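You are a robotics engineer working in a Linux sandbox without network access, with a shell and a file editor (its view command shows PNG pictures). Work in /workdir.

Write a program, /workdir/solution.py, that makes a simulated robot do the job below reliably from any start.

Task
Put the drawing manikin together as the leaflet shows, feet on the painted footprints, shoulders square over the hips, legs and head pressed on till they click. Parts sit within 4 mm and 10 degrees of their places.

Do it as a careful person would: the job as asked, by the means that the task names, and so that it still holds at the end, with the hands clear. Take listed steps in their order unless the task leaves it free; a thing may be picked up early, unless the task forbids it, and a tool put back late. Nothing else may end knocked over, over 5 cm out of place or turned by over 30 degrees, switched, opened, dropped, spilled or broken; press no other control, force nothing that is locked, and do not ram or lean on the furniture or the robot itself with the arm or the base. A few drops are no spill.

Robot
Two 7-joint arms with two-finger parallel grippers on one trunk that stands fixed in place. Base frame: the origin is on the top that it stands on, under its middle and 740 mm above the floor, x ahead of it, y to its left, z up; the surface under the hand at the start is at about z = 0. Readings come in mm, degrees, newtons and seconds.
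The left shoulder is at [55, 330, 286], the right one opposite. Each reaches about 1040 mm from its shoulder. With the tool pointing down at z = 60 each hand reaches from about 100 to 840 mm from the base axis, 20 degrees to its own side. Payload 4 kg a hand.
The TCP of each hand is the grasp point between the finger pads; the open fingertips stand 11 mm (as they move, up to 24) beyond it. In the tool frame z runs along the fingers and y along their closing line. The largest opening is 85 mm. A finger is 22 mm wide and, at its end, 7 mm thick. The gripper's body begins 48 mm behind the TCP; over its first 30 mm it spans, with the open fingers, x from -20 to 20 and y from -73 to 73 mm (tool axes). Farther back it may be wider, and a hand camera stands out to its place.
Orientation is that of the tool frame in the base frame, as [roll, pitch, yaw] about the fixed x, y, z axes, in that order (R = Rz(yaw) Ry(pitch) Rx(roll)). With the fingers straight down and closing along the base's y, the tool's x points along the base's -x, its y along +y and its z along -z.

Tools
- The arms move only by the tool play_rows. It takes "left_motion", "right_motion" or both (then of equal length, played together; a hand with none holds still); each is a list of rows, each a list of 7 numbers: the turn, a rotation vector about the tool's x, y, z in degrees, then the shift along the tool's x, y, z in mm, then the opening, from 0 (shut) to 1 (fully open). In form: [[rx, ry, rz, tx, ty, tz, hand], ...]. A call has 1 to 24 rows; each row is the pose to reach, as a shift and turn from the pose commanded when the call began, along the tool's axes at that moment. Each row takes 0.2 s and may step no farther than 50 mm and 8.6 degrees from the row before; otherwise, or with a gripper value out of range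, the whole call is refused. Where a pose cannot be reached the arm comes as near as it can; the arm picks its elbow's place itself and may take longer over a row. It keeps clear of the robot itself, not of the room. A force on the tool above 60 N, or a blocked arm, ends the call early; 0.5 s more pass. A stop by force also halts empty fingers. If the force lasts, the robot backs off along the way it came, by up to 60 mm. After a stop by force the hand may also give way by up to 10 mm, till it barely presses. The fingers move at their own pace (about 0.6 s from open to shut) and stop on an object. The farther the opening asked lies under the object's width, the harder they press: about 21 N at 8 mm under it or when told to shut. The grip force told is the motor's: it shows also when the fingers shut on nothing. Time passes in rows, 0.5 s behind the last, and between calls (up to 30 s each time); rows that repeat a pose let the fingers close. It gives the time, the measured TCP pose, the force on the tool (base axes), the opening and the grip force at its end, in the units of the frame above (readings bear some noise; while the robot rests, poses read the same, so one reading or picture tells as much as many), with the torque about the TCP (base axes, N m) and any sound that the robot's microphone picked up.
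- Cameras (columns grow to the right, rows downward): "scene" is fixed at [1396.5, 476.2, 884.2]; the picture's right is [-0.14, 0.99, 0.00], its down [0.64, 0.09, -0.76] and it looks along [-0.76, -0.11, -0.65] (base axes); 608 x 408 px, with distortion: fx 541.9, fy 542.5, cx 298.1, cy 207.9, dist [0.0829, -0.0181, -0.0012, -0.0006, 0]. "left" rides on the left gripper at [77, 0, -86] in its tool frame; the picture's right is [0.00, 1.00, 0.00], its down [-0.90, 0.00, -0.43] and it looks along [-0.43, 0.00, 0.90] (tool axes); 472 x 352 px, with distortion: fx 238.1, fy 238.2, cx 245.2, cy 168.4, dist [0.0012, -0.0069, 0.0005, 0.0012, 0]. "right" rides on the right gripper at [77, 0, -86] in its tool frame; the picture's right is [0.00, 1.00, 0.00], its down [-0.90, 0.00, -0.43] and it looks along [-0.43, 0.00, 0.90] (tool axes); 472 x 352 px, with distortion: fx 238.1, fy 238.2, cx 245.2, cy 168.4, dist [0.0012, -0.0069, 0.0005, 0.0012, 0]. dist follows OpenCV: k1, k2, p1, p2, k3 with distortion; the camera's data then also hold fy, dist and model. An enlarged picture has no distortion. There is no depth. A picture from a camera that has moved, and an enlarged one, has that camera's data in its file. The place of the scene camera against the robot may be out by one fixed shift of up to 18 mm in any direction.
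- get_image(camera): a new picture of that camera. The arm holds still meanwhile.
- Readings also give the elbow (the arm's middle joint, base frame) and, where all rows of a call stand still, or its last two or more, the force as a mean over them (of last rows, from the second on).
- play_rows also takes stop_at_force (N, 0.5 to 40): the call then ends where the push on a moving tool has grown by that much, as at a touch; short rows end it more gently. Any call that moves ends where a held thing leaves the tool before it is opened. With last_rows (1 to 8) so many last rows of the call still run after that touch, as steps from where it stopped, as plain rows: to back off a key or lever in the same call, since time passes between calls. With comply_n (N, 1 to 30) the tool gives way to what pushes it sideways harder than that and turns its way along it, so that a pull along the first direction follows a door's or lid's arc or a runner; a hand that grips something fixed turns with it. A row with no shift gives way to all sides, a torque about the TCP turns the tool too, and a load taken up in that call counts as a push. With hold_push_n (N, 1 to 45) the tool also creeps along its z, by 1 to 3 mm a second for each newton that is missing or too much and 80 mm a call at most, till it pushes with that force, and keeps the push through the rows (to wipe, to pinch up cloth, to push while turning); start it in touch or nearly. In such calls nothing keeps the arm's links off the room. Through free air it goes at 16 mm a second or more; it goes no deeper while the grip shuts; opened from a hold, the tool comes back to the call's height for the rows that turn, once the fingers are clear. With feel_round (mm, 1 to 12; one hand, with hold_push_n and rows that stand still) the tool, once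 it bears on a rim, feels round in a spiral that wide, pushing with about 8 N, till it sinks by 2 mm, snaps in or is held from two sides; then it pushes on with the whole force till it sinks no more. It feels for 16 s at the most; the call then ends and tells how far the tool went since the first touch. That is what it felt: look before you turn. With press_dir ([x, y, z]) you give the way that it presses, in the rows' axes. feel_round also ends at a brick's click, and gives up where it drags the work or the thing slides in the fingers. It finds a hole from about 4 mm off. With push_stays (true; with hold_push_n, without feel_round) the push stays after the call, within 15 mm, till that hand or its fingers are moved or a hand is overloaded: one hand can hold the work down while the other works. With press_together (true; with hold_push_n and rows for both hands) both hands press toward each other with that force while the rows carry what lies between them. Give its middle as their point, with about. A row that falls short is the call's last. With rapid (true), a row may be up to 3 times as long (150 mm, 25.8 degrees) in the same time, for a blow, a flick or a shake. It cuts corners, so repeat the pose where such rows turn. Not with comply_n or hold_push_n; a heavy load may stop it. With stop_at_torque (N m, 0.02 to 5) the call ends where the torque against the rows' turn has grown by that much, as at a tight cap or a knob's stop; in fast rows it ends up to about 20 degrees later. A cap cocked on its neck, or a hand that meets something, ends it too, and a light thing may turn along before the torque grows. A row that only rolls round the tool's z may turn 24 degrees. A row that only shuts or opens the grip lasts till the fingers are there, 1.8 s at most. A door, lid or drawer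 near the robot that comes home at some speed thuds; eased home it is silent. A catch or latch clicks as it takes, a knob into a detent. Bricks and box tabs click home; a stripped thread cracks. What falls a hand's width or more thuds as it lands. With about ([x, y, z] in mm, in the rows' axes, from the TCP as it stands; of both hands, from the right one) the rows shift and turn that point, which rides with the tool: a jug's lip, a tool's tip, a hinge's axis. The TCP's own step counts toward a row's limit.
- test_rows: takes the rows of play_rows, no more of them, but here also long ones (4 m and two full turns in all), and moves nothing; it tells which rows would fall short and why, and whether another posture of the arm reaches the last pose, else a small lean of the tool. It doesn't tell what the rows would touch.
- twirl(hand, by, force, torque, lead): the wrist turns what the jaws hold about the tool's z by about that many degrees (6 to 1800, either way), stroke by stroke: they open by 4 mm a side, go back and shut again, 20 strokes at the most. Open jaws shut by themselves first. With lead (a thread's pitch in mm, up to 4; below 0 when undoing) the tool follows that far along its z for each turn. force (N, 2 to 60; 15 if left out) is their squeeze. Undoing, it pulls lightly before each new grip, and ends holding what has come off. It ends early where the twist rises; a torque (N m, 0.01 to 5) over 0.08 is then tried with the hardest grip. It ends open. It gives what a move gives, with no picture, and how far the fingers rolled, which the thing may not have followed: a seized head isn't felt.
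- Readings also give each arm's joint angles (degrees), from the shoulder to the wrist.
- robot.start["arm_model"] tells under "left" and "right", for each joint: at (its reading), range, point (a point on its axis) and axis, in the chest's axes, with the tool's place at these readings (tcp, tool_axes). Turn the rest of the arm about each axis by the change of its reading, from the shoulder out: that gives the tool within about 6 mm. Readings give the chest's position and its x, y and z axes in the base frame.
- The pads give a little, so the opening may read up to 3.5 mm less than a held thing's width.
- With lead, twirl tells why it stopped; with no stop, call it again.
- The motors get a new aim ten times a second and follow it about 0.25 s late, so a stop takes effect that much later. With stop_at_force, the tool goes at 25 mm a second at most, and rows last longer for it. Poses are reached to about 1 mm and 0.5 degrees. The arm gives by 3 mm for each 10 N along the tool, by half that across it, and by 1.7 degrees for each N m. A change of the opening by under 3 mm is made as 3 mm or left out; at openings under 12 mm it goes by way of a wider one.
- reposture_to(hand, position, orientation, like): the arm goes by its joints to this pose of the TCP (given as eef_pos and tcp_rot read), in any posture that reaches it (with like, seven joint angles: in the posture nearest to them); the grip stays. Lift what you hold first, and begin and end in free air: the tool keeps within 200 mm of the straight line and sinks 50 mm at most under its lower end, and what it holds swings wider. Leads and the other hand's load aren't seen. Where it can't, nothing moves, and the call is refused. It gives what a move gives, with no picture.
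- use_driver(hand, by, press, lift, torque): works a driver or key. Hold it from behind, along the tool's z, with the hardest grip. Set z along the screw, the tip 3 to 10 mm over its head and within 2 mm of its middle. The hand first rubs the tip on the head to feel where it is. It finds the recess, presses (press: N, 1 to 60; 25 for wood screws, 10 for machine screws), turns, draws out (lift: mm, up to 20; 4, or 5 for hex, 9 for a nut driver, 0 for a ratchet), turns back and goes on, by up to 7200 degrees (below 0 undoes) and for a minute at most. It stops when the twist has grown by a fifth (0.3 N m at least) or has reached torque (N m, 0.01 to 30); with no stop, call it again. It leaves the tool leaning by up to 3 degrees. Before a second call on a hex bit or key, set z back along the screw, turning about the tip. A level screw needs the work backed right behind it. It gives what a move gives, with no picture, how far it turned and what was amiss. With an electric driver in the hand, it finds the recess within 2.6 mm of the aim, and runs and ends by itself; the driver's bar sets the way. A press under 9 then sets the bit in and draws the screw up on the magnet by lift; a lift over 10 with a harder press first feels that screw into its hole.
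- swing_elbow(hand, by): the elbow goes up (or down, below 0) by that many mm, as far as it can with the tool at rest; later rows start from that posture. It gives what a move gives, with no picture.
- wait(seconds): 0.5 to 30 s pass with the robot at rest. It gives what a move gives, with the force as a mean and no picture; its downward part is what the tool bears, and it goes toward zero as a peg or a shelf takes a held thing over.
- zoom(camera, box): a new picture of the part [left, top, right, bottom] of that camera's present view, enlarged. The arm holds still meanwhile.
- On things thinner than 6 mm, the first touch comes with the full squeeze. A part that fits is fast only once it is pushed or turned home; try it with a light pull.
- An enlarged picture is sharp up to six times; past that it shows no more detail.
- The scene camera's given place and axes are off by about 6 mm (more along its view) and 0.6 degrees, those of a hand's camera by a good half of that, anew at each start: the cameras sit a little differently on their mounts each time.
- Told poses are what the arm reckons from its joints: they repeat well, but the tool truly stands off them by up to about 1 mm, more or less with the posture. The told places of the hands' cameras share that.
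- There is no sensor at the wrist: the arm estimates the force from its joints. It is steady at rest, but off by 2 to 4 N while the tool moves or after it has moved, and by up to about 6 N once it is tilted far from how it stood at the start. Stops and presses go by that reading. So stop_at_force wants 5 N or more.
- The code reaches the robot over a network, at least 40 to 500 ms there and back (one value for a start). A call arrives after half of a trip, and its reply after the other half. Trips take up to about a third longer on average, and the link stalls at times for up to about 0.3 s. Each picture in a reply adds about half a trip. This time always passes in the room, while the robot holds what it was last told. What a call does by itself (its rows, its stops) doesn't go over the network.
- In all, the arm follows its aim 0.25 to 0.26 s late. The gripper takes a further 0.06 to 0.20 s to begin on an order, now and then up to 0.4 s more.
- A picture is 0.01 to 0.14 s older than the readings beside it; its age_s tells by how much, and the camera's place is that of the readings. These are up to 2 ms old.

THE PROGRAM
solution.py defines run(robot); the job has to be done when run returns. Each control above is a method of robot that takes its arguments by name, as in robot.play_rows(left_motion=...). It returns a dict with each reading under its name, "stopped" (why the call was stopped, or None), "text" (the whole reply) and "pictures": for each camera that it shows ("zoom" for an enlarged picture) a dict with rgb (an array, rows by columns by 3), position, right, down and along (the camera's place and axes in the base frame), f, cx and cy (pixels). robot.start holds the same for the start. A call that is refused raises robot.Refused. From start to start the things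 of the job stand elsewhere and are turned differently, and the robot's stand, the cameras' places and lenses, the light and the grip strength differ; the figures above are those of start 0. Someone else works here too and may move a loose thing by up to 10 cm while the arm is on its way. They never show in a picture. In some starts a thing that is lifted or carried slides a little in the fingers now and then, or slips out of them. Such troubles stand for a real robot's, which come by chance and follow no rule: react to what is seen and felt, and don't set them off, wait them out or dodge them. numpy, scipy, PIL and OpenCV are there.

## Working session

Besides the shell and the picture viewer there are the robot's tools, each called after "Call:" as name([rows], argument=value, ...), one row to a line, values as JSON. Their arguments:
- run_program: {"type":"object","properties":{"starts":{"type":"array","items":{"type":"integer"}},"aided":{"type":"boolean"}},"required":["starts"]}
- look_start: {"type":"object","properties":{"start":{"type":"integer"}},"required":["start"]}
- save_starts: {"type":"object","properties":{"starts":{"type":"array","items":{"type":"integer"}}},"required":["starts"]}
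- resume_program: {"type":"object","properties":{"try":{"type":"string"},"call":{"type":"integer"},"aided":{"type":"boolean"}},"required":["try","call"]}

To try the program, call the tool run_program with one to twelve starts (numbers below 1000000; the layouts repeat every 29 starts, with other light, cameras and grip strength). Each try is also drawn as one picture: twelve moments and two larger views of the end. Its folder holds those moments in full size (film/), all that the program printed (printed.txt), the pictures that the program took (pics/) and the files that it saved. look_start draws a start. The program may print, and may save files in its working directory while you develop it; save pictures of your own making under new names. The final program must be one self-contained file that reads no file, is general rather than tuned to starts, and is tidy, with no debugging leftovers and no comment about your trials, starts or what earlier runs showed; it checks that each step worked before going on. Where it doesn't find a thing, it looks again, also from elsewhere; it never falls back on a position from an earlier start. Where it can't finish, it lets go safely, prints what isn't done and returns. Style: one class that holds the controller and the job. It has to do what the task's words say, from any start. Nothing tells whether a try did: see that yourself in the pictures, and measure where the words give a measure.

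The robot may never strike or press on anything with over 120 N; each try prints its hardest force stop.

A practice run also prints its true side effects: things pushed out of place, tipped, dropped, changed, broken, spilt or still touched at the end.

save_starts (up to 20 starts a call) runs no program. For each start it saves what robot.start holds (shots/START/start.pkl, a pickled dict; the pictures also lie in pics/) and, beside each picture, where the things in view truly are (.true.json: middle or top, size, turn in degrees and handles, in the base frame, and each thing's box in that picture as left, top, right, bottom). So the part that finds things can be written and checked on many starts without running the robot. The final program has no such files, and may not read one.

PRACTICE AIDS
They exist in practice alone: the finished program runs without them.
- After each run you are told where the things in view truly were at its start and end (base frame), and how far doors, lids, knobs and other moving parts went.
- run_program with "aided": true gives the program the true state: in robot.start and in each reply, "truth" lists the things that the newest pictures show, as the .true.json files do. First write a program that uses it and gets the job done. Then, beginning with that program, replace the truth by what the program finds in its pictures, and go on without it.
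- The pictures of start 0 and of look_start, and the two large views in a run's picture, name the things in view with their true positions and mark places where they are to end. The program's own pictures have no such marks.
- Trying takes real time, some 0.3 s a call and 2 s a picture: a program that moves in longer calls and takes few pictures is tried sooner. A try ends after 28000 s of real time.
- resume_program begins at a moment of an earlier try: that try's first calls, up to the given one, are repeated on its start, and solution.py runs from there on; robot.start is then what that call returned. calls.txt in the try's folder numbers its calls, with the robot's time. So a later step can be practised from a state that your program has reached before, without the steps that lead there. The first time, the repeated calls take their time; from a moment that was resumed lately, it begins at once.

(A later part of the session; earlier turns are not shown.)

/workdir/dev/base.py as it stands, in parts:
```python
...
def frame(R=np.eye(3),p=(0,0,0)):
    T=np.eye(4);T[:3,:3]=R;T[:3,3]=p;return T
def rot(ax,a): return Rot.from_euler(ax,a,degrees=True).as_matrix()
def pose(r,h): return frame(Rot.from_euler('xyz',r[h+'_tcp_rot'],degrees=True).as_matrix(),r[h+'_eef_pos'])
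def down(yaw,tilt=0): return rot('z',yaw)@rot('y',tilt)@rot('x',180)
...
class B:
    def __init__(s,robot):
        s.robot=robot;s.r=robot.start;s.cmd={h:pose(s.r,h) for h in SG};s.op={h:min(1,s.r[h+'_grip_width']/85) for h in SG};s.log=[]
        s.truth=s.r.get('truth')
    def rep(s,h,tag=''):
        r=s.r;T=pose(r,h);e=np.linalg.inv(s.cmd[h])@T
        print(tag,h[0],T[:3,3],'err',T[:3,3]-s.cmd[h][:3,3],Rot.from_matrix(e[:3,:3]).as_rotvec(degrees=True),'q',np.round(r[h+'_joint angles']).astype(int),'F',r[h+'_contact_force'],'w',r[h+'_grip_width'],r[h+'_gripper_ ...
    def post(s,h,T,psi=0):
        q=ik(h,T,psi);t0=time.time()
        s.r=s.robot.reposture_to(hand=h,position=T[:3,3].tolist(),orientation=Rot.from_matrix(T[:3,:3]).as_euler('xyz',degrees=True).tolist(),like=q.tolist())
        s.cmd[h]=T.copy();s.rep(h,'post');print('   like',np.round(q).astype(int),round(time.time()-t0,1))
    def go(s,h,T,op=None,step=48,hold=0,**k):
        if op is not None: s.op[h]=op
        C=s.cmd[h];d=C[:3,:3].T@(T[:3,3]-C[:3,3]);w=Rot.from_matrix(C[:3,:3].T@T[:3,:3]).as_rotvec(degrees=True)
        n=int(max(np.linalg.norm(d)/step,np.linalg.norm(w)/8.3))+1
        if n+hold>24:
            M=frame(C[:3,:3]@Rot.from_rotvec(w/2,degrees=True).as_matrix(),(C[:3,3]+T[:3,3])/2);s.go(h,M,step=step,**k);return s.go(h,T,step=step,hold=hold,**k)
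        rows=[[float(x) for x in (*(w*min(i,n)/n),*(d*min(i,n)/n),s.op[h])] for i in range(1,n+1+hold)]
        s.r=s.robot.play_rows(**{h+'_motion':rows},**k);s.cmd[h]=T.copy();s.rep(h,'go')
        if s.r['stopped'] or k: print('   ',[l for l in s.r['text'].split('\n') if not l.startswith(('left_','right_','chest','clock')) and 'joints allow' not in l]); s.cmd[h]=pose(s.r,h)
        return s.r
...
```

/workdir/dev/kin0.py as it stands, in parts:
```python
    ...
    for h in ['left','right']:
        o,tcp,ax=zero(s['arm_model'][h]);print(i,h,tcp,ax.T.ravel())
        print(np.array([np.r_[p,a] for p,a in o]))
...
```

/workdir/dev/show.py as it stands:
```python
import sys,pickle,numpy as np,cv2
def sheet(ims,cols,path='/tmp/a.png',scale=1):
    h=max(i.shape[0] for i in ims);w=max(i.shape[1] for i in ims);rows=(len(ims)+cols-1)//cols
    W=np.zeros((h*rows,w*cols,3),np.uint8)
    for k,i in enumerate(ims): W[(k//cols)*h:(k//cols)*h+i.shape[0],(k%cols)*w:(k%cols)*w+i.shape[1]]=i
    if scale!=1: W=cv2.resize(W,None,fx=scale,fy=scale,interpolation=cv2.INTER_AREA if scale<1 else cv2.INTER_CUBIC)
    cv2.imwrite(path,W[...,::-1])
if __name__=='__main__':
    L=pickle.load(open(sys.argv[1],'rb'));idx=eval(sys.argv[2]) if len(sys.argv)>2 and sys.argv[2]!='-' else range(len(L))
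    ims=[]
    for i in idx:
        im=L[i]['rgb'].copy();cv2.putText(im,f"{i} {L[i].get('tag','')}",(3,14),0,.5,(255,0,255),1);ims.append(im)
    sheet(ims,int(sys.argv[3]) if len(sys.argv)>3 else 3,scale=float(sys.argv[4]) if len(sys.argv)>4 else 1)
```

```bash
mkdir -p /workdir/src; cd /workdir; cat > src/10_head.py <<'E'
"""Puts the drawing manikin together. Lengths are in mm, angles in degrees unless noted."""
from types import SimpleNamespace

import cv2
import numpy as np
from scipy.spatial import ConvexHull
from scipy.spatial.transform import Rotation

HANDS = ("left", "right")
UP = np.array([0.0, 0.0, 1.0])
MAX_OPENING = 85.0


# ---------------------------------------------------------------- poses

def unit(v):
    v = np.asarray(v, float)
    return v / np.maximum(np.linalg.norm(v, axis=-1, keepdims=True), 1e-9)


def pose(position=(0, 0, 0), axes=None):
    """A 4x4 pose."""
    result = np.eye(4)
    result[:3, 3] = position
    if axes is not None:
        result[:3, :3] = axes
    return result


def turn(axis, degrees):
    """A 4x4 turn about 'x', 'y' or 'z'."""
    i, j = {"x": (1, 2), "y": (2, 0), "z": (0, 1)}[axis]
    c, s = np.cos(np.radians(degrees)), np.sin(np.radians(degrees))
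    result = np.eye(4)
    result[i, i], result[i, j], result[j, i], result[j, j] = c, -s, s, c
    return result


def shift(x=0.0, y=0.0, z=0.0):
    return pose((x, y, z))


def inverse(a):
    return pose(-a[:3, :3].T @ a[:3, 3], a[:3, :3].T)


def apply(a, points):
    return np.asarray(points, float) @ a[:3, :3].T + a[:3, 3]


def heading(a):
    return float(np.degrees(np.arctan2(a[1, 0], a[0, 0])))


def angle_between(u, v):
    return float(np.degrees(np.arccos(np.clip(unit(u) @ unit(v), -1, 1))))


def wrap(degrees, period=360.0):
    return (degrees + period / 2) % period - period / 2


def apart(a, b):
    """Distance and angle between two poses."""
    cosine = (np.sum(a[:3, :3] * b[:3, :3]) - 1) / 2
    return np.linalg.norm(a[:3, 3] - b[:3, 3]), np.degrees(np.arccos(np.clip(cosine, -1, 1)))


def between(a, b, long_way=False, step=45.0, step_angle=8.0):
    """Poses from a (left out) to b; long_way rolls the tool the other way round."""
    x, y, z, w = Rotation.from_matrix(a[:3, :3].T @ b[:3, :3]).as_quat()
    roll = wrap(2 * np.degrees(np.arctan2(z, w)))
    lean = Rotation.from_matrix(b[:3, :3] @ turn("z", -roll)[:3, :3] @ a[:3, :3].T).as_rotvec()
    if long_way:
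        roll -= np.copysign(360, roll)
    way = b[:3, 3] - a[:3, 3]
    turning = np.hypot(roll, np.degrees(np.linalg.norm(lean)))
    count = int(max(np.linalg.norm(way) / step, turning / step_angle)) + 1
    return [pose(a[:3, 3] + way * s, Rotation.from_rotvec(lean * s).as_matrix() @ a[:3, :3]) @ turn("z", roll * s)
            for s in np.arange(1, count + 1) / count]


def block(place, half=(0, 0, 0), radius=0.0):
    """An obstacle: a box about a pose, grown all round by a radius."""
    return SimpleNamespace(place=place, half=np.array(half, float), radius=radius)


def rod(a, b, radius):
    a, b = np.asarray(a, float), np.asarray(b, float)
    axes = Rotation.align_vectors([b - a], [UP])[0].as_matrix()
    return block(pose((a + b) / 2, axes), (0, 0, np.linalg.norm(b - a) / 2), radius)


def gap(points, radii, blocks):
    """Smallest gap between spheres (..., n, 3) and obstacles, for each set of n spheres."""
    least = np.full(points.shape[:-2], 1e3)
    for b in blocks:
        out = np.abs((points - b.place[:3, 3]) @ b.place[:3, :3]) - b.half
        distance = np.sqrt((np.maximum(out, 0) ** 2).sum(-1)) + np.minimum(out.max(-1), 0)
        least = np.minimum(least, (distance - radii).min(-1) - b.radius)
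    return least


# ---------------------------------------------------------------- the robot's build

CAMERA_MOUNT = pose((77, 0, -86), np.array([[0, 1, 0], [-0.9035, 0, -0.4286], [-0.4286, 0, 0.9035]]).T)
UPPER_ARM, FOREARM, WRIST_TO_TCP = 420.8, 314.4, 309.5


def fingertip(opening):
    """How far the fingertips stand beyond the TCP."""
    return min(24.0, np.sqrt(57.15 ** 2 - (opening / 2 - 4.9) ** 2) - 32.0)


def hand_spheres(opening):
    """Spheres (x, y, z, radius) in the tool frame that cover the gripper, camera and wrist."""
    tip, side = fingertip(opening), opening / 2
    spheres = [(0, 0, -80, 42), (0, 0, -125, 46), (0, 0, -170, 48), (0, 0, -215, 48), (0, 0, -262, 48),
               (50, 0, -112, 22), (88, -12, -104, 25), (88, 12, -104, 25),
               (-55, -10, -125, 25), (-55, 10, -125, 25), (58, -22, -195, 28), (58, 22, -195, 28)]
    for s in (-1, 1):
        spheres += [(x, s * (side + 3.5), tip - z, 3.8) for x in (-7.5, 0, 7.5) for z in (3.8, 12, 21)]
        spheres += [(x, s * (side + 9), tip - 36, 9) for x in (-6, 6)]
        spheres += [(0, s * (side + 17), tip - 54, 18), (0, s * (38 + side * 0.4), -66, 20)]
    return np.array(spheres, float)


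def euler_zyz(axes, flipped):
    """Angles of the turns about z, y and z that give each of these matrices."""
    first = np.arctan2(axes[:, 1, 2], axes[:, 0, 2]) + flipped * np.pi
    second = np.arccos(np.clip(axes[:, 2, 2], -1, 1)) * (1 - 2 * flipped)
    third = np.arctan2(axes[:, 2, 1], -axes[:, 2, 0]) + flipped * np.pi
    return wrap(np.degrees(np.stack([first, second, third], 1)))


def read_arm(model, chest):
    """The arm's joint axes and tool pose with all joints at zero, in the base frame."""
    moved, points, axes = chest, [], []
    for point, axis, reading in zip(model["point"], unit(model["axis"]), model["at"]):
        points.append(apply(moved, point))
        axes.append(moved[:3, :3] @ axis)
        back = Rotation.from_rotvec(-axis * np.radians(reading)).as_matrix()
        moved = moved @ pose(point - back @ point, back)
    axes = np.array(axes)
    cross = np.array([np.cross(np.eye(3), axis) for axis in axes])
    tool = moved @ pose(model["tcp"], Rotation.from_matrix(np.array(model["tool_axes"]).T).as_matrix())
    return SimpleNamespace(points=np.array(points), axes=axes, cross=cross, tool=tool,
                           signs=np.sign(axes.sum(1)), limits=np.array(model["range"], float),
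                           shoulder=np.array([*points[0][:2], points[1][2]]))


def forward(arm, joints):
    """Joint points (n, 7, 3), joint axes (n, 7, 3) and tool poses (n, 4, 4) for joint angles (n, 7)."""
    count, radians = len(joints), np.radians(joints)
    turned, moved = np.tile(np.eye(3), (count, 1, 1)), np.zeros((count, 3))
    points, axes = np.empty((count, 7, 3)), np.empty((count, 7, 3))
    for i in range(7):
        points[:, i], axes[:, i] = turned @ arm.points[i] + moved, turned @ arm.axes[i]
        a = radians[:, i, None, None]
        turned = turned @ (np.eye(3) + np.sin(a) * arm.cross[i] + (1 - np.cos(a)) * (arm.cross[i] @ arm.cross[i]))
        moved = points[:, i] - turned @ arm.points[i]
    tools = np.tile(np.eye(4), (count, 1, 1))
    tools[:, :3, :3], tools[:, :3, 3] = turned @ arm.tool[:3, :3], turned @ arm.tool[:3, 3] + moved
    return points, axes, tools


def approach(arm, joints, goal, rounds=3):
    """Least joint motion toward a tool pose, as the arm itself does it; also tells the miss."""
    for i in range(rounds + 1):
        points, axes, tools = forward(arm, joints)
        spin = Rotation.from_matrix(goal[:3, :3] @ tools[:, :3, :3].transpose(0, 2, 1)).as_rotvec()
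        miss = np.hstack([goal[:3, 3] - tools[:, :3, 3], 300 * spin])
        if i == rounds:
            return joints, np.linalg.norm(miss, axis=1)
        jacobian = np.concatenate([np.cross(axes, tools[:, None, :3, 3] - points), 300 * axes], 2)
        square = jacobian.transpose(0, 2, 1) @ jacobian + 25 * np.eye(6)
        joints = joints + np.degrees(jacobian @ np.linalg.solve(square, miss[..., None]))[..., 0]


def postures(arm, goal):
    """Joint angles that reach a tool pose, for a range of elbow places."""
    way = goal[:3, 3] - WRIST_TO_TCP * goal[:3, 2] - arm.shoulder
    reach = np.linalg.norm(way)
    if not 250 < reach < UPPER_ARM + FOREARM - 6:
        return np.empty((0, 7))
    along = way / reach
    above = unit(UP - along * along[2])
    swivel = np.radians(np.arange(-75, 76, 15.0))[:, None]
    foot = (UPPER_ARM ** 2 - FOREARM ** 2 + reach ** 2) / (2 * reach)
    outward = np.cos(swivel) * above + np.sin(swivel) * np.cross(along, above)
    elbow = foot * along + np.sqrt(UPPER_ARM ** 2 - foot ** 2) * outward
    upper, lower = unit(elbow), unit(way - elbow)
    hinge = unit(np.cross(upper, lower))
    upper_axes, lower_axes = (np.stack([np.cross(hinge, z), hinge, z], 2) for z in (upper, lower))
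    bend = np.degrees(np.arccos((upper * lower).sum(1)))[:, None]
    wrist = lower_axes.transpose(0, 2, 1) @ goal[:3, :3] @ arm.tool[:3, :3].T
    joints = np.vstack([np.hstack([euler_zyz(upper_axes, i), bend, euler_zyz(wrist, j)])
                        for i in (0, 1) for j in (0, 1)]) * arm.signs
    joints = joints[limit_room(arm, joints) > 0]
    if len(joints):
        joints, miss = approach(arm, joints, goal)
        joints = joints[miss < 1.5]
    return joints


def limit_room(arm, joints):
    """How far the nearest joint is from its end."""
    return np.minimum(joints - arm.limits[:, 0], arm.limits[:, 1] - joints).min(-1)


def link_spheres(points):
    """Centres and radii of spheres along upper arm and forearm."""
    shoulder, elbow, wrist = points[:, 1], points[:, 3], points[:, 5]
    centres = [shoulder + (elbow - shoulder) * s for s in (0.45, 0.62, 0.8, 1.0)]
    centres += [elbow + (wrist - elbow) * s for s in (0.2, 0.4, 0.6, 0.8, 1.0)]
    return np.stack(centres, 1), np.array([52, 52, 58, 75, 55, 48, 48, 52, 62.0])

E
cat > src/30_motion.py <<'E'

class ManikinBuilder:
    """The controller and the job."""

    def __init__(self, robot):
        self.robot = robot
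        self.readings = dict(robot.start)
        chest = pose(robot.start["chest position"], np.array(robot.start["chest axes"]).T)
        self.arms = {hand: read_arm(robot.start["arm_model"][hand], chest) for hand in HANDS}
        self.opening = {hand: min(robot.start[hand + "_grip_width"], MAX_OPENING) for hand in HANDS}
        self.load = {hand: None for hand in HANDS}
        self.setup()

    # ------------------------------------------------------------ readings

    def call(self, name, **arguments):
        reply = getattr(self.robot, name)(**arguments)
        self.readings.update(reply)
        return reply

    def tool(self, hand):
        axes = Rotation.from_euler("xyz", self.readings[hand + "_tcp_rot"], degrees=True).as_matrix()
        return pose(self.readings[hand + "_eef_pos"], axes)

    def joints(self, hand):
        return np.array(self.readings[hand + "_joint angles"], float)

    def width(self, hand):
        return float(self.readings[hand + "_grip_width"])

    def force(self, hand):
        return np.array(self.readings[hand + "_contact_force"], float)

    # ------------------------------------------------------------ clearance

    def robot_blocks(self, hand):
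        """The trunk, both arms' pedestals and the other arm."""
        other = HANDS[1 - HANDS.index(hand)]
        points, _, tools = forward(self.arms[other], self.joints(other)[None])
        blocks = [rod((0, 0, 0), (0, 0, 70), 62), rod((0, 0, 0), (0, 0, 900), 35)]
        blocks += [rod(arm.shoulder * (1, 1, 0), arm.shoulder, 55) for arm in self.arms.values()]
        blocks += [rod(points[0, 1], points[0, 3], 65), rod(points[0, 3], points[0, 5], 65),
                   rod(points[0, 5], apply(tools[0], (0, 0, -100)), 60),
                   block(tools[0] @ shift(20, 0, -100), (75, 50, 105), 22)]
        return blocks

    def room(self, hand, joints, blocks, spheres):
        """For each posture, the least of its gaps (mm) and its joints' distances from their ends."""
        arm = self.arms[hand]
        points, _, tools = forward(arm, joints)
        on_hand = spheres[:, :3] @ tools[:, :3, :3].transpose(0, 2, 1) + tools[:, None, :3, 3]
        on_links, radii = link_spheres(points)
        gaps = gap(np.concatenate([on_hand, on_links], 1), np.r_[spheres[:, 3], radii], blocks)
        return np.minimum(gaps, 2 * (limit_room(arm, joints) - 3))

    def trace(self, hand, joints, path):
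        """The joint angles (steps, n, 7) that rows along a path lead to; NaN where they fall short."""
        result, reached = [], np.ones(len(joints), bool)
        for goal in path:
            joints, miss = approach(self.arms[hand], joints, goal, 2)
            reached &= miss < 2.5
            result.append(np.where(reached[:, None], joints, np.nan))
        return np.array(result)

    def path_room(self, hand, joints, path, blocks, spheres):
        """For each starting posture, the room at every step of a path, and the postures at its end."""
        traced = self.trace(hand, joints, path)
        flat = traced.reshape(-1, 7)
        room = np.where(np.isnan(flat[:, 0]), -1e3, self.room(hand, np.nan_to_num(flat), blocks, spheres))
        return room.reshape(traced.shape[:2]), traced[-1]

    # ------------------------------------------------------------ motion

    def play(self, hand, path, opening=None, **options):
        """Plays tool poses as rows. Returns the last reply."""
        if opening is not None:
            self.opening[hand] = opening
        grip = float(np.clip(self.opening[hand] / MAX_OPENING, 0, 1))
        start = self.tool(hand)
        size = int(np.ceil(len(path) / np.ceil(len(path) / 21)))
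        for first in range(0, len(path), size):
            steps = [inverse(start) @ goal for goal in path[first:first + size]]
            rows = [[*Rotation.from_matrix(s[:3, :3]).as_rotvec(degrees=True).tolist(), *s[:3, 3].tolist(), grip]
                    for s in steps]
            reply = self.call("play_rows", **{hand + "_motion": rows}, **options)
            start = start @ steps[-1]
            if reply["stopped"] or apart(self.tool(hand), start)[0] > 15:
                break
        return reply

    def line(self, hand, goal, step=45.0, opening=None, **options):
        return self.play(hand, between(self.tool(hand), goal, step=step), opening, **options)

    def set_grip(self, hand, opening):
        return self.play(hand, [self.tool(hand)], opening)

    def reposture(self, hand, joints, goal):
        orientation = Rotation.from_matrix(goal[:3, :3]).as_euler("xyz", degrees=True)
        return self.call("reposture_to", hand=hand, position=goal[:3, 3].tolist(),
                         orientation=orientation.tolist(), like=joints.tolist())

    def lifted(self, hand, tool, height):
        """The tool pose raised to a height and drawn to where the arm reaches it."""
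        result = tool.copy()
        result[2, 3] = max(tool[2, 3], height)
        way = result[:3, 3] - WRIST_TO_TCP * result[:3, 2] - self.arms[hand].shoulder
        out = np.linalg.norm(way[:2])
        farthest = np.sqrt(max(690.0 ** 2 - way[2] ** 2, 1.0))
        if height > tool[2, 3] and out > farthest:
            result[:2, 3] -= way[:2] * (1 - farthest / out)
        return result

    def plan_travel(self, hand, goal, then, blocks, spheres):
        """Moves that lead to a pose with room to spare and leave the arm fit for what follows.

        then(joints) tells the room that each posture at the goal leaves for the next moves."""
        start, now = self.tool(hand), self.joints(hand)[None]
        wanted = min(12.0, self.room(hand, now, blocks, spheres)[0] - 1)
        ends = postures(self.arms[hand], goal)
        if not len(ends):
            return None
        wanted_end = min(12.0, self.room(hand, ends, blocks, spheres).max() - 1)
        wanted_then = min(3.0, then(ends).max() - 1)

        def passes(room, first=wanted, last=wanted_end):
            ramp = 1.5 * np.arange(len(room))
            return (room.T >= np.minimum(12.0, np.minimum(first + ramp, last + ramp[::-1]))).all(-1)

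        heights = [h for h in (0, 120, 200, 280, 360, 440) if h == 0 or h > min(start[2, 3], goal[2, 3])]
        for long_way in (False, True):
            for height in heights:
                a, b = self.lifted(hand, start, height), self.lifted(hand, goal, height)
                path = between(start, a, step=30) + between(a, b, long_way) + between(b, goal, step=30)
                room, end = self.path_room(hand, now, path, blocks, spheres)
                if passes(room)[0] and then(end)[0] >= wanted_then:
                    return [("rows", path)]
        for height in heights:
            a, b = self.lifted(hand, start, height), self.lifted(hand, goal, height)
            rise, sink = between(start, a, step=30), between(b, goal, step=30)
            room, top = self.path_room(hand, now, rise, blocks, spheres)
            options = postures(self.arms[hand], b)
            if not passes(room, last=12.0)[0] or not len(options):
                continue
            room, end = self.path_room(hand, options, sink, blocks, spheres)
            fit = passes(room, first=12.0)
            if fit.any():
                fit[fit] = then(end[fit]) >= wanted_then
            options = options[fit]
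            cost = np.abs(options - top).max(1) - 2 * np.minimum(self.room(hand, options, blocks, spheres), 60)
            for option in options[np.argsort(cost)]:
                sweep = top + (option - top) * np.linspace(0, 1, 25)[:, None]
                if passes(self.room(hand, sweep, blocks, spheres) - 8, min(wanted, 4.0) - 8, 4.0):
                    return [("rows", rise), ("joints", option, b), ("rows", sink)]
        return None

    def travel(self, hand, goal, then=None, opening=None):
        """Takes the tool to a pose round everything known. Tells whether it got there."""
        then = then or (lambda joints: np.full(len(joints), 1e3))
        for _ in range(3):
            spheres = self.moving_spheres(hand, opening)
            moves = self.plan_travel(hand, goal, then, self.obstacles(hand), spheres)
            if moves is None:
                return False
            for kind, *what in moves:
                if kind == "joints":
                    try:
                        reply = self.reposture(hand, *what)
                    except self.robot.Refused:
                        break
                else:
                    path = [p for p, q in zip(what[0], [self.tool(hand)] + what[0]) if max(apart(p, q)) > 0.3]
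                    if not path:
                        continue
                    reply = self.play(hand, path, opening)
                if reply["stopped"]:
                    break
            distance, angle = apart(self.tool(hand), goal)
            if distance < 4 and angle < 2:
                return True
        return False

    def moving_spheres(self, hand, opening=None):
        """Spheres that cover the hand, as it is and as it is to open, and what it holds."""
        spheres = [hand_spheres(self.width(hand))]
        if opening is not None:
            spheres.append(hand_spheres(opening))
        if self.load[hand] is not None:
            spheres.append(self.load[hand].spheres)
        return np.vstack(spheres)

E
cat > dev/exp.py <<'E'
"""helpers for exploration with truth"""
import pickle,time
for f in ('10_head','30_motion'): exec(compile(open(f'/workdir/src/{f}.py').read(),f,'exec'))
np.set_printoptions(precision=1,suppress=True,linewidth=170)
def down(p,yaw,tilt=0): return pose(p)@turn('z',yaw)@turn('y',tilt)@turn('x',180)
class X(ManikinBuilder):
    def setup(s):
        s.log=[];s.truth=s.robot.start['truth'];s.gone=[]
        b=s.thing('board');s.board=pose([*b['centre'][:2],0])@turn('z',b['yaw'])
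    def thing(s,name,i=0): return [t for t in s.truth if name in t['name']][i]
    def obstacles(s,hand):
        B=s.robot_blocks(hand)+[block(shift(0,0,-500),(2000,2000,500)),block(s.board@shift(0,0,5),(380,150,5))]
        B+=[block(s.board@shift(0,532+500,0),(2000,500,2000)),block(s.board@shift(0,290+500,738+500),(2000,500,500)),block(s.board@shift(0,430+500,500),(2000,500,80))]
        for t in s.truth:
            T=pose(t['centre'])@turn('z',t['yaw'])
            if 'board' in t['name'] or any(t is g for g in s.gone): continue
            if t['name']=='leaflet': B.append(block(T@shift(0,-30,0)@turn('x',-26),(210,5,150),5))
            else: B.append(block(T,np.array(t['size'])/2))
        return B
    def call(s,name,**k):
        t0=time.time();r=super().call(name,**k)
        h=k.get('hand') or ('left' if 'left_motion' in k else 'right')
        if 'clock' in r:
            print(name[:4],h[0],len(k.get(h+'_motion',[])),s.tool(h)[:3,3],'q',np.round(s.joints(h)).astype(int),'F',s.force(h),'w',s.width(h),r[h+'_gripper_force'],r['clock'],[l for l in r['text'].split('\n') if not l.startswith(('left_','right_','chest','clock')) and 'joints allow' not in l] or '')
        return r
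    def view(s,target,az,el,dist,roll=0,up=0):
        a=-np.array([np.cos(np.radians(az))*np.cos(np.radians(el)),np.sin(np.radians(az))*np.cos(np.radians(el)),np.sin(np.radians(el))])
        r=np.array([-np.sin(np.radians(az)),np.cos(np.radians(az)),0])
        return pose(np.array(target)-a*dist,np.c_[r,np.cross(a,r),a])@turn('z',roll)@turn('x',-up)@inverse(CAMERA_MOUNT)
    def shot(s,cam,target=None,radius=None,tag=''):
        if target is None: r=s.robot.zoom(camera=cam,box=[0,0,472,352])
        else:
            if cam=='scene':
                p=s.robot.start['pictures']['scene'];C=pose(p['position'],np.c_[p['right'],p['down'],p['along']]);f,cx,cy,W,H=p['f'],p['cx'],p['cy'],608,408
            else: C=s.tool(cam)@CAMERA_MOUNT;f,cx,cy,W,H=238.1,245.2,168.4,472,352
            v=apply(inverse(C),target);u=v[:2]/v[2]*f+[cx,cy];k=radius/v[2]*f
            try: r=s.robot.zoom(camera=cam,box=[float(x) for x in(max(0,u[0]-k),max(0,u[1]-k),min(W,u[0]+k),min(H,u[1]+k))])
            except s.robot.Refused as e: print('no shot',tag,e);return
        p=dict(r['pictures']['zoom']);p.update(tag=tag,hand=cam,tool={k:s.tool(k) for k in HANDS},width={k:s.width(k) for k in HANDS},truth=r.get('truth'))
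        s.log.append(p);pickle.dump(s.log,open('log.pkl','wb'));return p
    def go(s,h,T,**k):
        t0=time.time();ok=s.travel(h,T,**k)
        if not ok: print('TRAVEL FAILED',h,T[:3,3])
        return ok
E
cat > solution.py <<'E'
import sys; sys.path.insert(0,'/workdir/dev')
from exp import *
def run(robot):
    b=X(robot);h='right'
    Q=np.array([640,-270,200.])
    b.go('left',down([380,150,330],180))
    P=np.array([429,-348,30.])
    for az,el in [(45,60),(135,55),(-45,55),(0,80),(90,35),(20,35)]:
        for roll in (0,180):
            if b.go(h,b.view(P,az,el,220,roll)): b.shot(h,P,66,'plinth'); b.shot(h,P+[0,0,3],30,'feet'); break
    b.go(h,down([600,-330,330],90))
    b.go('left',b.view(Q,135,0,230,180))
    b.shot('left',tag='obs')
    for name,i,gz,yaw in [('leg',1,118,90),('chest',0,48,90),('hips',0,40,90),('ball',0,27,None),('neck',0,35.5,None),('head',0,40,None),('arm',0,132,90)]:
        t=b.thing(name,i);c=np.array(t['centre'],float);T=pose(c)@turn('z',t['yaw'])
        if name=='leg': c=apply(T,[0,11,0])
        if name=='arm': c=apply(T,[-7,0,0])
        b.gone=[]
        for y in ([t['yaw'],t['yaw']+180] if yaw else [90,135,45,0,180]):
            G=down([c[0],c[1],gz],y)
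            if b.go(h,shift(0,0,70)@G,opening=55): break
        else: continue
        b.shot(h,t['centre'],max(t['size'])*.6,name)
        b.line(h,G,step=25);b.set_grip(h,0);b.gone=[t]
        b.line(h,shift(0,0,50)@G,step=20)
        b.load[h]=SimpleNamespace(spheres=np.array([[0,0,z,14] for z in np.arange(10,gz-t['foot_top_z'][0],15)]))
        mid=t['centre'][2]-gz
        for y,tilt in [(135,0),(45,0),(135,-50)]:
            S=pose(Q)@down([0,0,0],y,tilt)@shift(0,0,mid)
            if not b.go(h,S): continue
            b.shot('left',Q,max(max(t['size'])*.58,22),name)
            if name in('leg','arm') and not tilt:
                for dz in(-45,0,45): b.shot('left',Q+[0,0,dz],28,name)
            if name in('leg','arm') and tilt: b.shot('left',apply(S,[0,0,-mid+60*(1 if name=='leg' else -1)]),28,name)
        b.go(h,shift(0,0,50)@G);b.shot(h,apply(b.tool(h),[0,0,-mid]),max(t['size'])*.6,name+' held')
        b.line(h,shift(0,0,.5)@G,step=8);b.set_grip(h,55);b.load[h]=None;b.line(h,shift(0,0,70)@G)
    b.gone=[]
    for y in(135,45):
        b.go(h,down(Q+[20,-20,-110],y),opening=40);b.shot('left',tag='hand')
E
```

```text
(no output)
```

Call:
run_program(starts=[6], aided=true)

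```text
start 6: the program ran to its end; ended at 276 s after 142 calls; force stops 3, the hardest at 70 N; side effects: manikin board is still touched; picture: runs/008_start6/film.png
truly, at the start (base frame, mm): manikin hips middle [387.0, -447.0, 41.0], turned -19.0 degrees; waist ball middle [721.0, -327.0, 10.0], turned -12.0 degrees; manikin chest middle [521.0, -484.0, 47.0], turned -122.0 degrees; manikin arm middle [239.0, -229.0, 81.0], turned -45.0 degrees; manikin arm middle [195.0, -185.0, 81.0], turned 135.0 degrees; manikin neck middle [287.0, -344.0, 16.0], turned -85.0 degrees; manikin leg middle [462.0, -527.0, 80.0], turned 13.0 degrees; manikin leg middle [594.0, -448.0, 80.0], turned -168.0 degrees; manikin head middle [289.0, -196.0, 28.0], turned -169.0 degrees; weighted plinth middle [429.0, -348.0, 26.0], turned 135.0 degrees; manikin work board middle [451.0, -327.0, 68.0], turned 135.0 degrees; leaflet middle [305.0, -612.0, 133.0], turned 138.0 degrees
truly, at the end (base frame, mm): manikin hips middle [385.0, -449.0, 41.0], turned -19.0 degrees; waist ball middle [722.0, -327.0, 10.0], turned -12.0 degrees; manikin chest middle [520.0, -485.0, 47.0], turned -122.0 degrees; manikin arm middle [235.0, -232.0, 81.0], turned -45.0 degrees; manikin arm middle [192.0, -190.0, 81.0], turned 135.0 degrees; manikin neck middle [322.0, -370.0, 16.0], turned -45.0 degrees; manikin leg middle [435.0, -458.0, 40.0], turned 23.0 degrees; manikin leg middle [592.0, -449.0, 80.0], turned -168.0 degrees; manikin head middle [286.0, -198.0, 28.0], turned -169.0 degrees; manikin work board middle [448.0, -329.0, 68.0], turned 135.0 degrees; weighted plinth middle [427.0, -350.0, 26.0], turned 135.0 degrees; leaflet middle [305.0, -612.0, 133.0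], turned 138.0 degrees
5 -22  57 137] F [ 0.3  1.8 -1.3] w 0.0 24.0 233.6 ['stops so far: 5, the hardest at 70 N']
repo r 0 [ 640.1 -270.   212.1] q [-148  -58 -104   62  124  -94  -18] F [ 0.2  0.7 -1.8] w 0.0 24.7 242.8 ['stops so far: 5, the hardest at 70 N']
play r 12 [ 639.9 -270.2  211.9] q [-147  -64  -92   61  114 -101 -104] F [-0.3  2.  -2.1] w 0.0 24.4 246.0 ['stops so far: 5, the hardest at 70 N']
TRAVEL FAILED right [ 646.5 -276.5  207.7]
TRAVEL FAILED right [ 289. -196.   90.]
play r 17 [ 520.9 -244.   153.4] q [-130  -61  -92   94  119  -87  -63] F [ 0.   1.7 -1.9] w 0.0 24.4 251.0 ['stops so far: 5, the hardest at 70 N']
play r 17 [ 412.7 -223.9  103.7] q [-121  -57  -96  113  121  -78  -32] F [30.4 -0.4 11.8] w 0.0 24.7 255.0 ['stops so far: 5, the hardest at 70 N']
play r 16 [ 373.9 -216.8   84.8] q [-120  -56  -99  117  122  -76  -22] F [-0.7  0.8 -2.5] w 0.0 24.7 257.0 ['stops so far: 6, the hardest at 70 N', 'stopped in row 8 (left hand): the arm was blocked (hand on the other arm); the commanded pose is now the measured one']
play r 1 [ 374.5 -216.5   85.3] q [-119  -56  -98  119  121  -74  -21] F [-0.6  0.5 -0.3] w 55.1 0.2 258.2 ['stops so far: 6, the hardest at 70 N']
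play r 4 [ 333.7 -215.5  106.9] q [-106  -52  -94  123  129  -68  -16] F [ 0.   1.8 -2.8] w 55.1 0.0 260.1 ['stops so far: 7, the hardest at 70 N', 'stopped in row 4 (right hand): the arm was blocked (hand on the other arm); the commanded pose is now the measured one']
play r 6 [ 327.7 -215.6  280.2] q [-91 -39 -72 108 148 -87 -27] F [ 0.3  1.  -1.8] w 55.1 0.0 262.7 ['stops so far: 7, the hardest at 70 N']
repo r 0 [ 417.8 -110.7  340.2] q [-39 -22 -86 132  76  26  29] F [-0.8  7.4 -1.7] w 55.1 0.1 269.3 ['the right upper arm leant on something, up to 55 N', 'hardest press of base, trunk or arm so far: 52 N', 'stops so far: 8, the hardest at 70 N', 'stopped (right hand): the arm was blocked (upper arm on something outside); the commanded pose is now the measured one']
TRAVEL FAILED right [ 234.1 -224.1  202. ]
TRAVEL FAILED right [ 234.1 -224.1  202. ]
repo r 0 [432.4 -94.7 347.7] q [-43 -25 -84 130  73  18  32] F [-1.8  7.9 -1.5] w 55.1 0.1 273.6 ['the right upper arm leant on something, up to 66 N', 'hardest press of base, trunk or arm so far: 66 N', 'stops so far: 9, the hardest at 70 N', 'stopped (right hand): the arm was blocked (upper arm on something outside); the commanded pose is now the measured one']
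TRAVEL FAILED right [ 660. -290.   90.]
TRAVEL FAILED right [ 660. -290.   90.]
```

```bash
cd /workdir; cut -c1-230 runs/008_start6/printed.txt | sed "s/'stops so far[^']*'//" | head -60;  python3 -c "
import pickle
print([(i,p['tag']) for i,p in enumerate(pickle.load(open('runs/008_start6/log.pkl','rb')))])"
```

```text
play l 6 [379.4 150.1 330.1] q [ 27   8  -3  93   0  78 150] F [ 1.1 -1.2 -1.2] w 85.3 0.1 2.0 
play r 9 [ 487.3 -289.6  107.7] q [-142  -76 -122   56  -15  107 -125] F [-0.7  0.4 -2.6] w 85.3 0.1 4.5 
TRAVEL FAILED right [ 365.7 -284.7  100.8]
repo r 0 [ 403.6 -322.8  138.3] q [-120  -40  -98  124  132  -50    4] F [-0.9  1.  -1.8] w 85.3 0.1 15.2 
TRAVEL FAILED right [ 492.3 -411.3  100.8]
play r 12 [ 429.8 -348.9  138.2] q [-135  -57  -88  113  122  -80  -73] F [ 0.2  1.  -1.9] w 85.3 0.1 19.1 
play r 11 [ 454.2 -373.7  138.3] q [-148  -69  -82  101  117 -102 -153] F [ 1.4  1.3 -1. ] w 85.3 0.1 21.9 
play r 15 [ 468.3 -360.4  134.6] q [-152  -60 -107   85  136  -95  -60] F [-0.7 -0.8 -0.6] w 85.3 0.0 26.0 
play r 14 [ 480.2 -347.9  131.2] q [-162  -60 -129   68  153 -102   30] F [-0.4 -0.1 -2.3] w 85.3 0.0 29.6 
TRAVEL FAILED right [ 429.  -239.7   65.9]
repo r 0 [ 429.4 -277.9  119.7] q [-109  -61 -100  108  145  -61  -71] F [ 1.6  1.4 -2. ] w 85.3 0.0 36.6 
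play r 1 [ 428.6 -277.   119.7] q [-109  -62  -99  108  145  -61  -72] F [ 0.5  1.6 -3.4] w 85.3 0.0 37.4 
TRAVEL FAILED right [ 530.8 -311.    65.9]
repo r 0 [ 495.4 -324.   119.1] q [-149  -62 -118   73  148  -94 -132] F [ 0.1 -0.5 -1.4] w 85.3 0.0 41.9 
play r 1 [ 495.7 -324.   120.1] q [-149  -63 -118   72  148  -95 -132] F [-0.4 -0.6 -1.7] w 85.3 0.0 42.7 
play r 10 [ 599.5 -331.5  330. ] q [-159  -40 -124   57  147  -97  -67] F [-1.6  1.4 -1.6] w 85.3 0.0 45.7 
play l 21 [470.6 -22.  279.9] q [ 49  14  14 106 -16  29  -7] F [ 0.8  1.4 -2.2] w 85.3 0.0 50.6 
play l 20 [ 556.  -185.   232.9] q [  10   55  -62  106  -37  -46 -111] F [ 3.1  1.6 -2.8] w 85.3 0.1 55.2 
repo r 0 [ 596.2 -458.5  187.1] q [-162  -64  -91   72  115  -97   68] F [-0.1  1.8 -1. ] w 85.3 0.1 63.2 
play r 1 [ 596.6 -459.3  188.9] q [-162  -64  -91   72  116  -97   68] F [ 0.3  2.2 -2.3] w 55.1 0.0 64.5 
play r 3 [ 596.1 -458.4  117.6] q [-161  -69  -94   78  111  -90   70] F [ 0.5  0.  -1.4] w 55.1 0.0 65.9 
play r 1 [ 596.1 -458.3  117.9] q [-161  -69  -94   78  111  -90   70] F [ 0.5  0.  -1.4] w 22.0 29.3 67.1 
play r 3 [ 596.3 -459.   168.7] q [-162  -65  -92   74  114  -95   68] F [-1.2  2.7 -2.4] w 22.3 29.8 68.3 
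play r 4 [ 596.5 -459.6  280.1] q [-165  -57  -89   61  119 -106   62] F [-0.5  0.9 -1.7] w 22.3 30.0 70.2 
repo r 0 [ 639.7 -270.   279.7] q [-154  -50 -116   52  137  -97  -26] F [-0.7  1.4 -2. ] w 22.3 29.1 75.5 
play r 2 [ 640.8 -270.   238.1] q [-152  -52 -116   58  135  -92  -23] F [-0.3  2.7 -1. ] w 22.0 30.0 76.5 
play r 16 [ 639.6 -270.9  238. ] q [-149  -56 -103   59  125  -97 -109] F [-0.7  1.5 -0.8] w 22.3 29.6 81.0 
TRAVEL FAILED right [ 660.6 -290.6  224.4]
repo r 0 [ 596.7 -458.4  167.8] q [-163  -58 -105   74  124  -87   64] F [-0.1  1.4 -2.2] w 22.3 29.8 91.5 
play r 1 [ 595.8 -459.   168.2] q [-163  -58 -104   75  124  -86   65] F [ 0.5  2.2 -1.5] w 22.3 29.9 92.3 
play r 7 [ 596.6 -458.9  118.4] q [-163  -62 -106   78  121  -82   66] F [ 0.5  1.1 -0.9] w 22.3 29.5 94.7 
play r 1 [ 596.1 -459.4  118.1] q [-163  -62 -106   78  121  -82   67] F [-0.3  1.8 -0.9] w 55.7 0.0 95.9 
play r 2 [ 596.3 -458.3  188.9] q [-163  -57 -103   73  125  -89   64] F [-0.9  2.2 -1.8] w 55.7 0.0 96.9 
play r 10 [ 520.6 -483.6  117.7] q [-164  -53 -112   93  128  -71  120] F [ 0.2  1.1 -0.1] w 55.7 0.0 99.7 
play r 3 [ 521.  -484.1   47.7] q [-166  -59 -117   96  122  -64  125] F [-0.4  0.9 -1.6] w 55.7 0.1 101.1 
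play r 1 [ 521.3 -483.8   48.1] q [-166  -59 -117   96  122  -64  125] F [-0.3  0.8 -2. ] w 33.1 30.0 102.3 
play r 3 [ 521.3 -483.8   98.1] q [-165  -54 -114   94  127  -68  122] F [-0.7  1.8 -2.3] w 33.1 29.7 103.7 
play r 12 [ 566.1 -401.6  280.3] q [-154  -49  -97   72  131  -96   64] F [-0.6 -0.2 -1.1] w 33.1 29.9 106.7 
play r 11 [ 639.6 -269.8  201.3] q [-147  -64  -92   63  114 -100  -14] F [ 0.   0.4 -1.7] w 33.1 29.6 109.6 
TRAVEL FAILED right [ 640. -270.  201.]
TRAVEL FAILED right [ 640.5 -270.5  200.6]
play r 17 [ 520.7 -484.    97.4] q [-164  -56 -111   94  125  -70  123] F [ 0.7  1.  -1.3] w 33.1 30.2 114.2 
play r 7 [ 519.9 -483.9   48.2] q [-165  -60 -114   96  120  -66  126] F [ 0.3  1.2 -1.9] w 33.1 29.6 116.4 
play r 1 [ 520.2 -483.6   48.7] q [-165  -60 -114   96  120  -66  126] F [ 0.6  1.  -1.4] w 55.1 0.0 117.4 
play r 2 [ 521.6 -484.2  118.5] q [-164  -54 -110   93  127  -72  122] F [-0.1  1.6 -1.2] w 55.1 0.0 118.5 
play r 3 [ 521.7 -484.6  200.1] q [-162  -48 -105   86  133  -82  117] F [ 1.   1.8 -1.9] w 55.1 0.1 120.3 
repo r 0 [ 387.1 -447.1  199.9] q [-147  -36  -95  112  -38   69   47] F [-0.1  1.1 -1.2] w 55.1 0.0 130.1 
play r 4 [ 386.4 -447.3  109.4] q [-155  -43 -106  120  -50   58   57] F [ 0.   2.8 -0.4] w 55.1 0.0 131.5 
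play r 3 [ 387.  -447.6   40.3] q [-160  -50 -115  124  -63   51   66] F [-0.7  1.9 -1. ] w 55.1 0.0 133.1 
play r 1 [ 387.1 -447.5   40.5] q [-160  -50 -115  124  -63   51   66] F [-0.2  1.5 -0.7] w 31.3 30.0 134.3 
play r 3 [ 387.4 -446.5   90.5] q [-156  -45 -108  121  -54   56   59] F [ 0.   2.3 -1.6] w 31.3 30.0 135.5 
play r 15 [ 488.9 -375.8  279.3] q [-147  -31 -112   88  -29   81   79] F [-0.8  1.8 -2.5] w 31.3 29.6 139.2 
play r 15 [ 639.7 -269.   198.1] q [-159  -46 -142   64  -27   78  148] F [ 0.8 -0.1 -2.1] w 31.3 29.6 143.0 
play r 18 [ 640.1 -270.   198.5] q [-153  -51 -125   63  -40   84   65] F [-0.3  1.4 -1.8] w 31.3 30.2 147.5 
TRAVEL FAILED right [ 639.5 -269.5  199.4]
repo r 0 [ 387.  -446.8  120. ] q [-150  -52  -93  119  -56   70   64] F [ 0.2  0.5 -2.7] w 31.3 30.0 151.3 
play r 2 [ 387.1 -447.2   89.8] q [-153  -54  -97  121  -61   67   67] F [-1.3  0.2 -1.9] w 31.3 29.8 152.3 
play r 7 [ 386.9 -446.3   40.9] q [-156  -59 -103  123  -69   64   71] F [-0.3  0.1 -3.1] w 31.3 29.9 154.5 
play r 1 [ 386.9 -446.3   40.8] q [-156  -59 -103  123  -69   64   71] F [-0.3  0.  -2.8] w 54.8 0.2 155.7 
play r 2 [ 386.8 -447.1  109.9] q [-151  -52  -95  120  -58   69   64] F [-0.8  1.9  0.2] w 54.8 0.0 156.7 
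[(0, 'plinth'), (1, 'feet'), (2, 'plinth'), (3, 'feet'), (4, 'plinth'), (5, 'feet'), (6, 'plinth'), (7, 'feet'), (8, 'plinth'), (9, 'feet'), (10, 'plinth'), (11, 'feet'), (12, 'obs'), (13, 'leg'), (14, 'leg'), (15, 'leg'), (16, 'leg'), (17, 'leg'), (18, 'leg'), (19, 'leg'), (20, 'leg'), (21, 'leg'), (22, 'leg held'), (23, 'chest'), (24, 'chest'), (25, 'chest held'), (26, 'hips'), (27, 'hips'), (28, 'hips'), (29, 'hips held'), (30, 'ball'), (31, 'ball'), (32, 'ball'), (33, 'ball held'), (34, 'neck'), (35, 'neck'), (36, 'neck'), (37, 'neck held'), (38, 'head'), (39, 'head'), (40, 'head'), (41, 'head held'), (42, 'hand'), (43, 'hand')]
```

View /workdir/runs/008_start6/film.png

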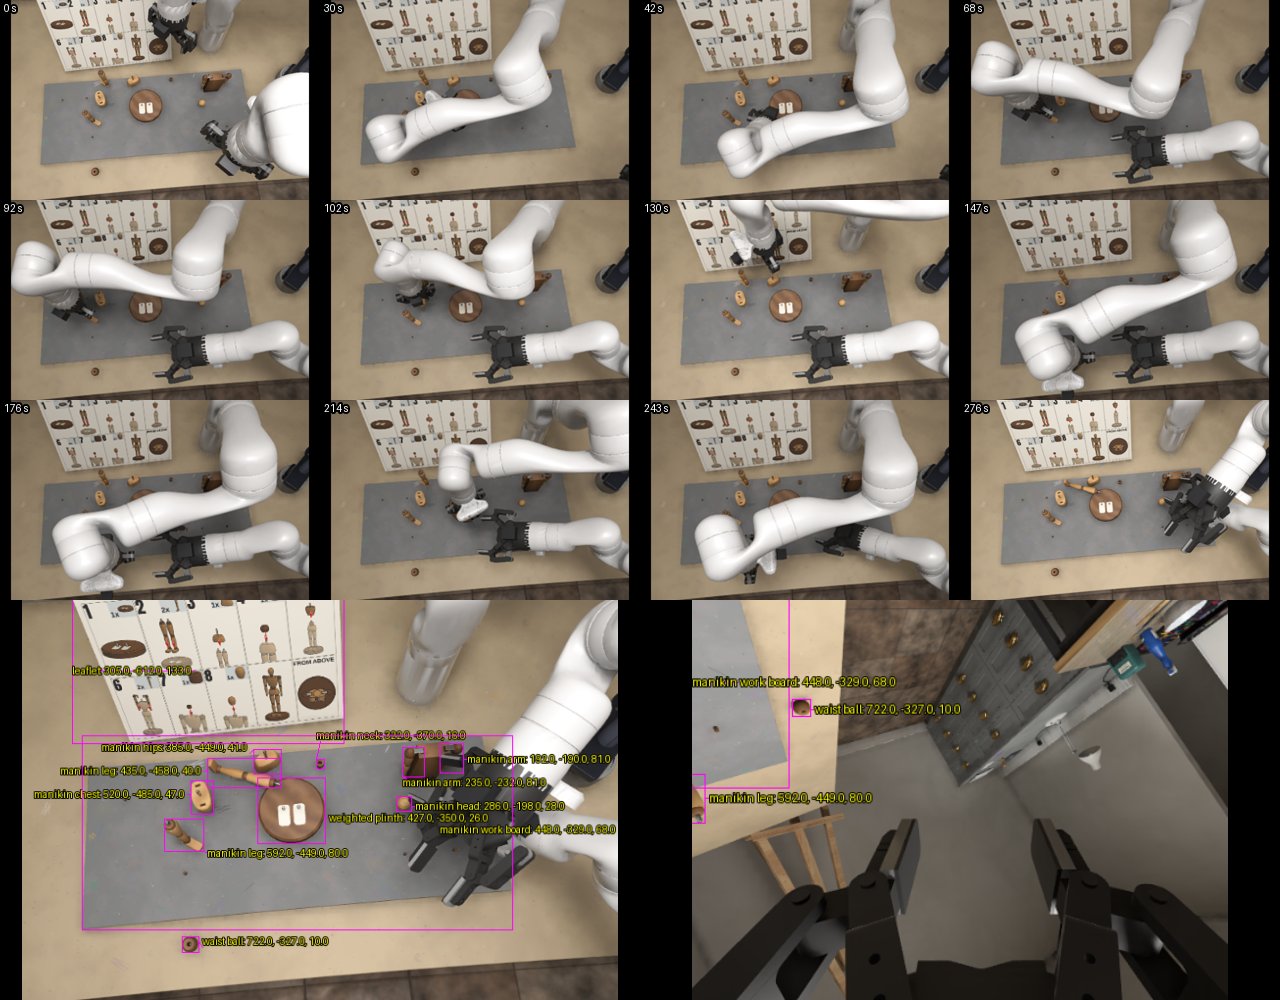

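```bash
cd /workdir; python3 dev/show.py runs/008_start6/log.pkl "[15,16,17,19,20,21,24,27,28,31,35,39]" 3
```

```text
(no output)
```

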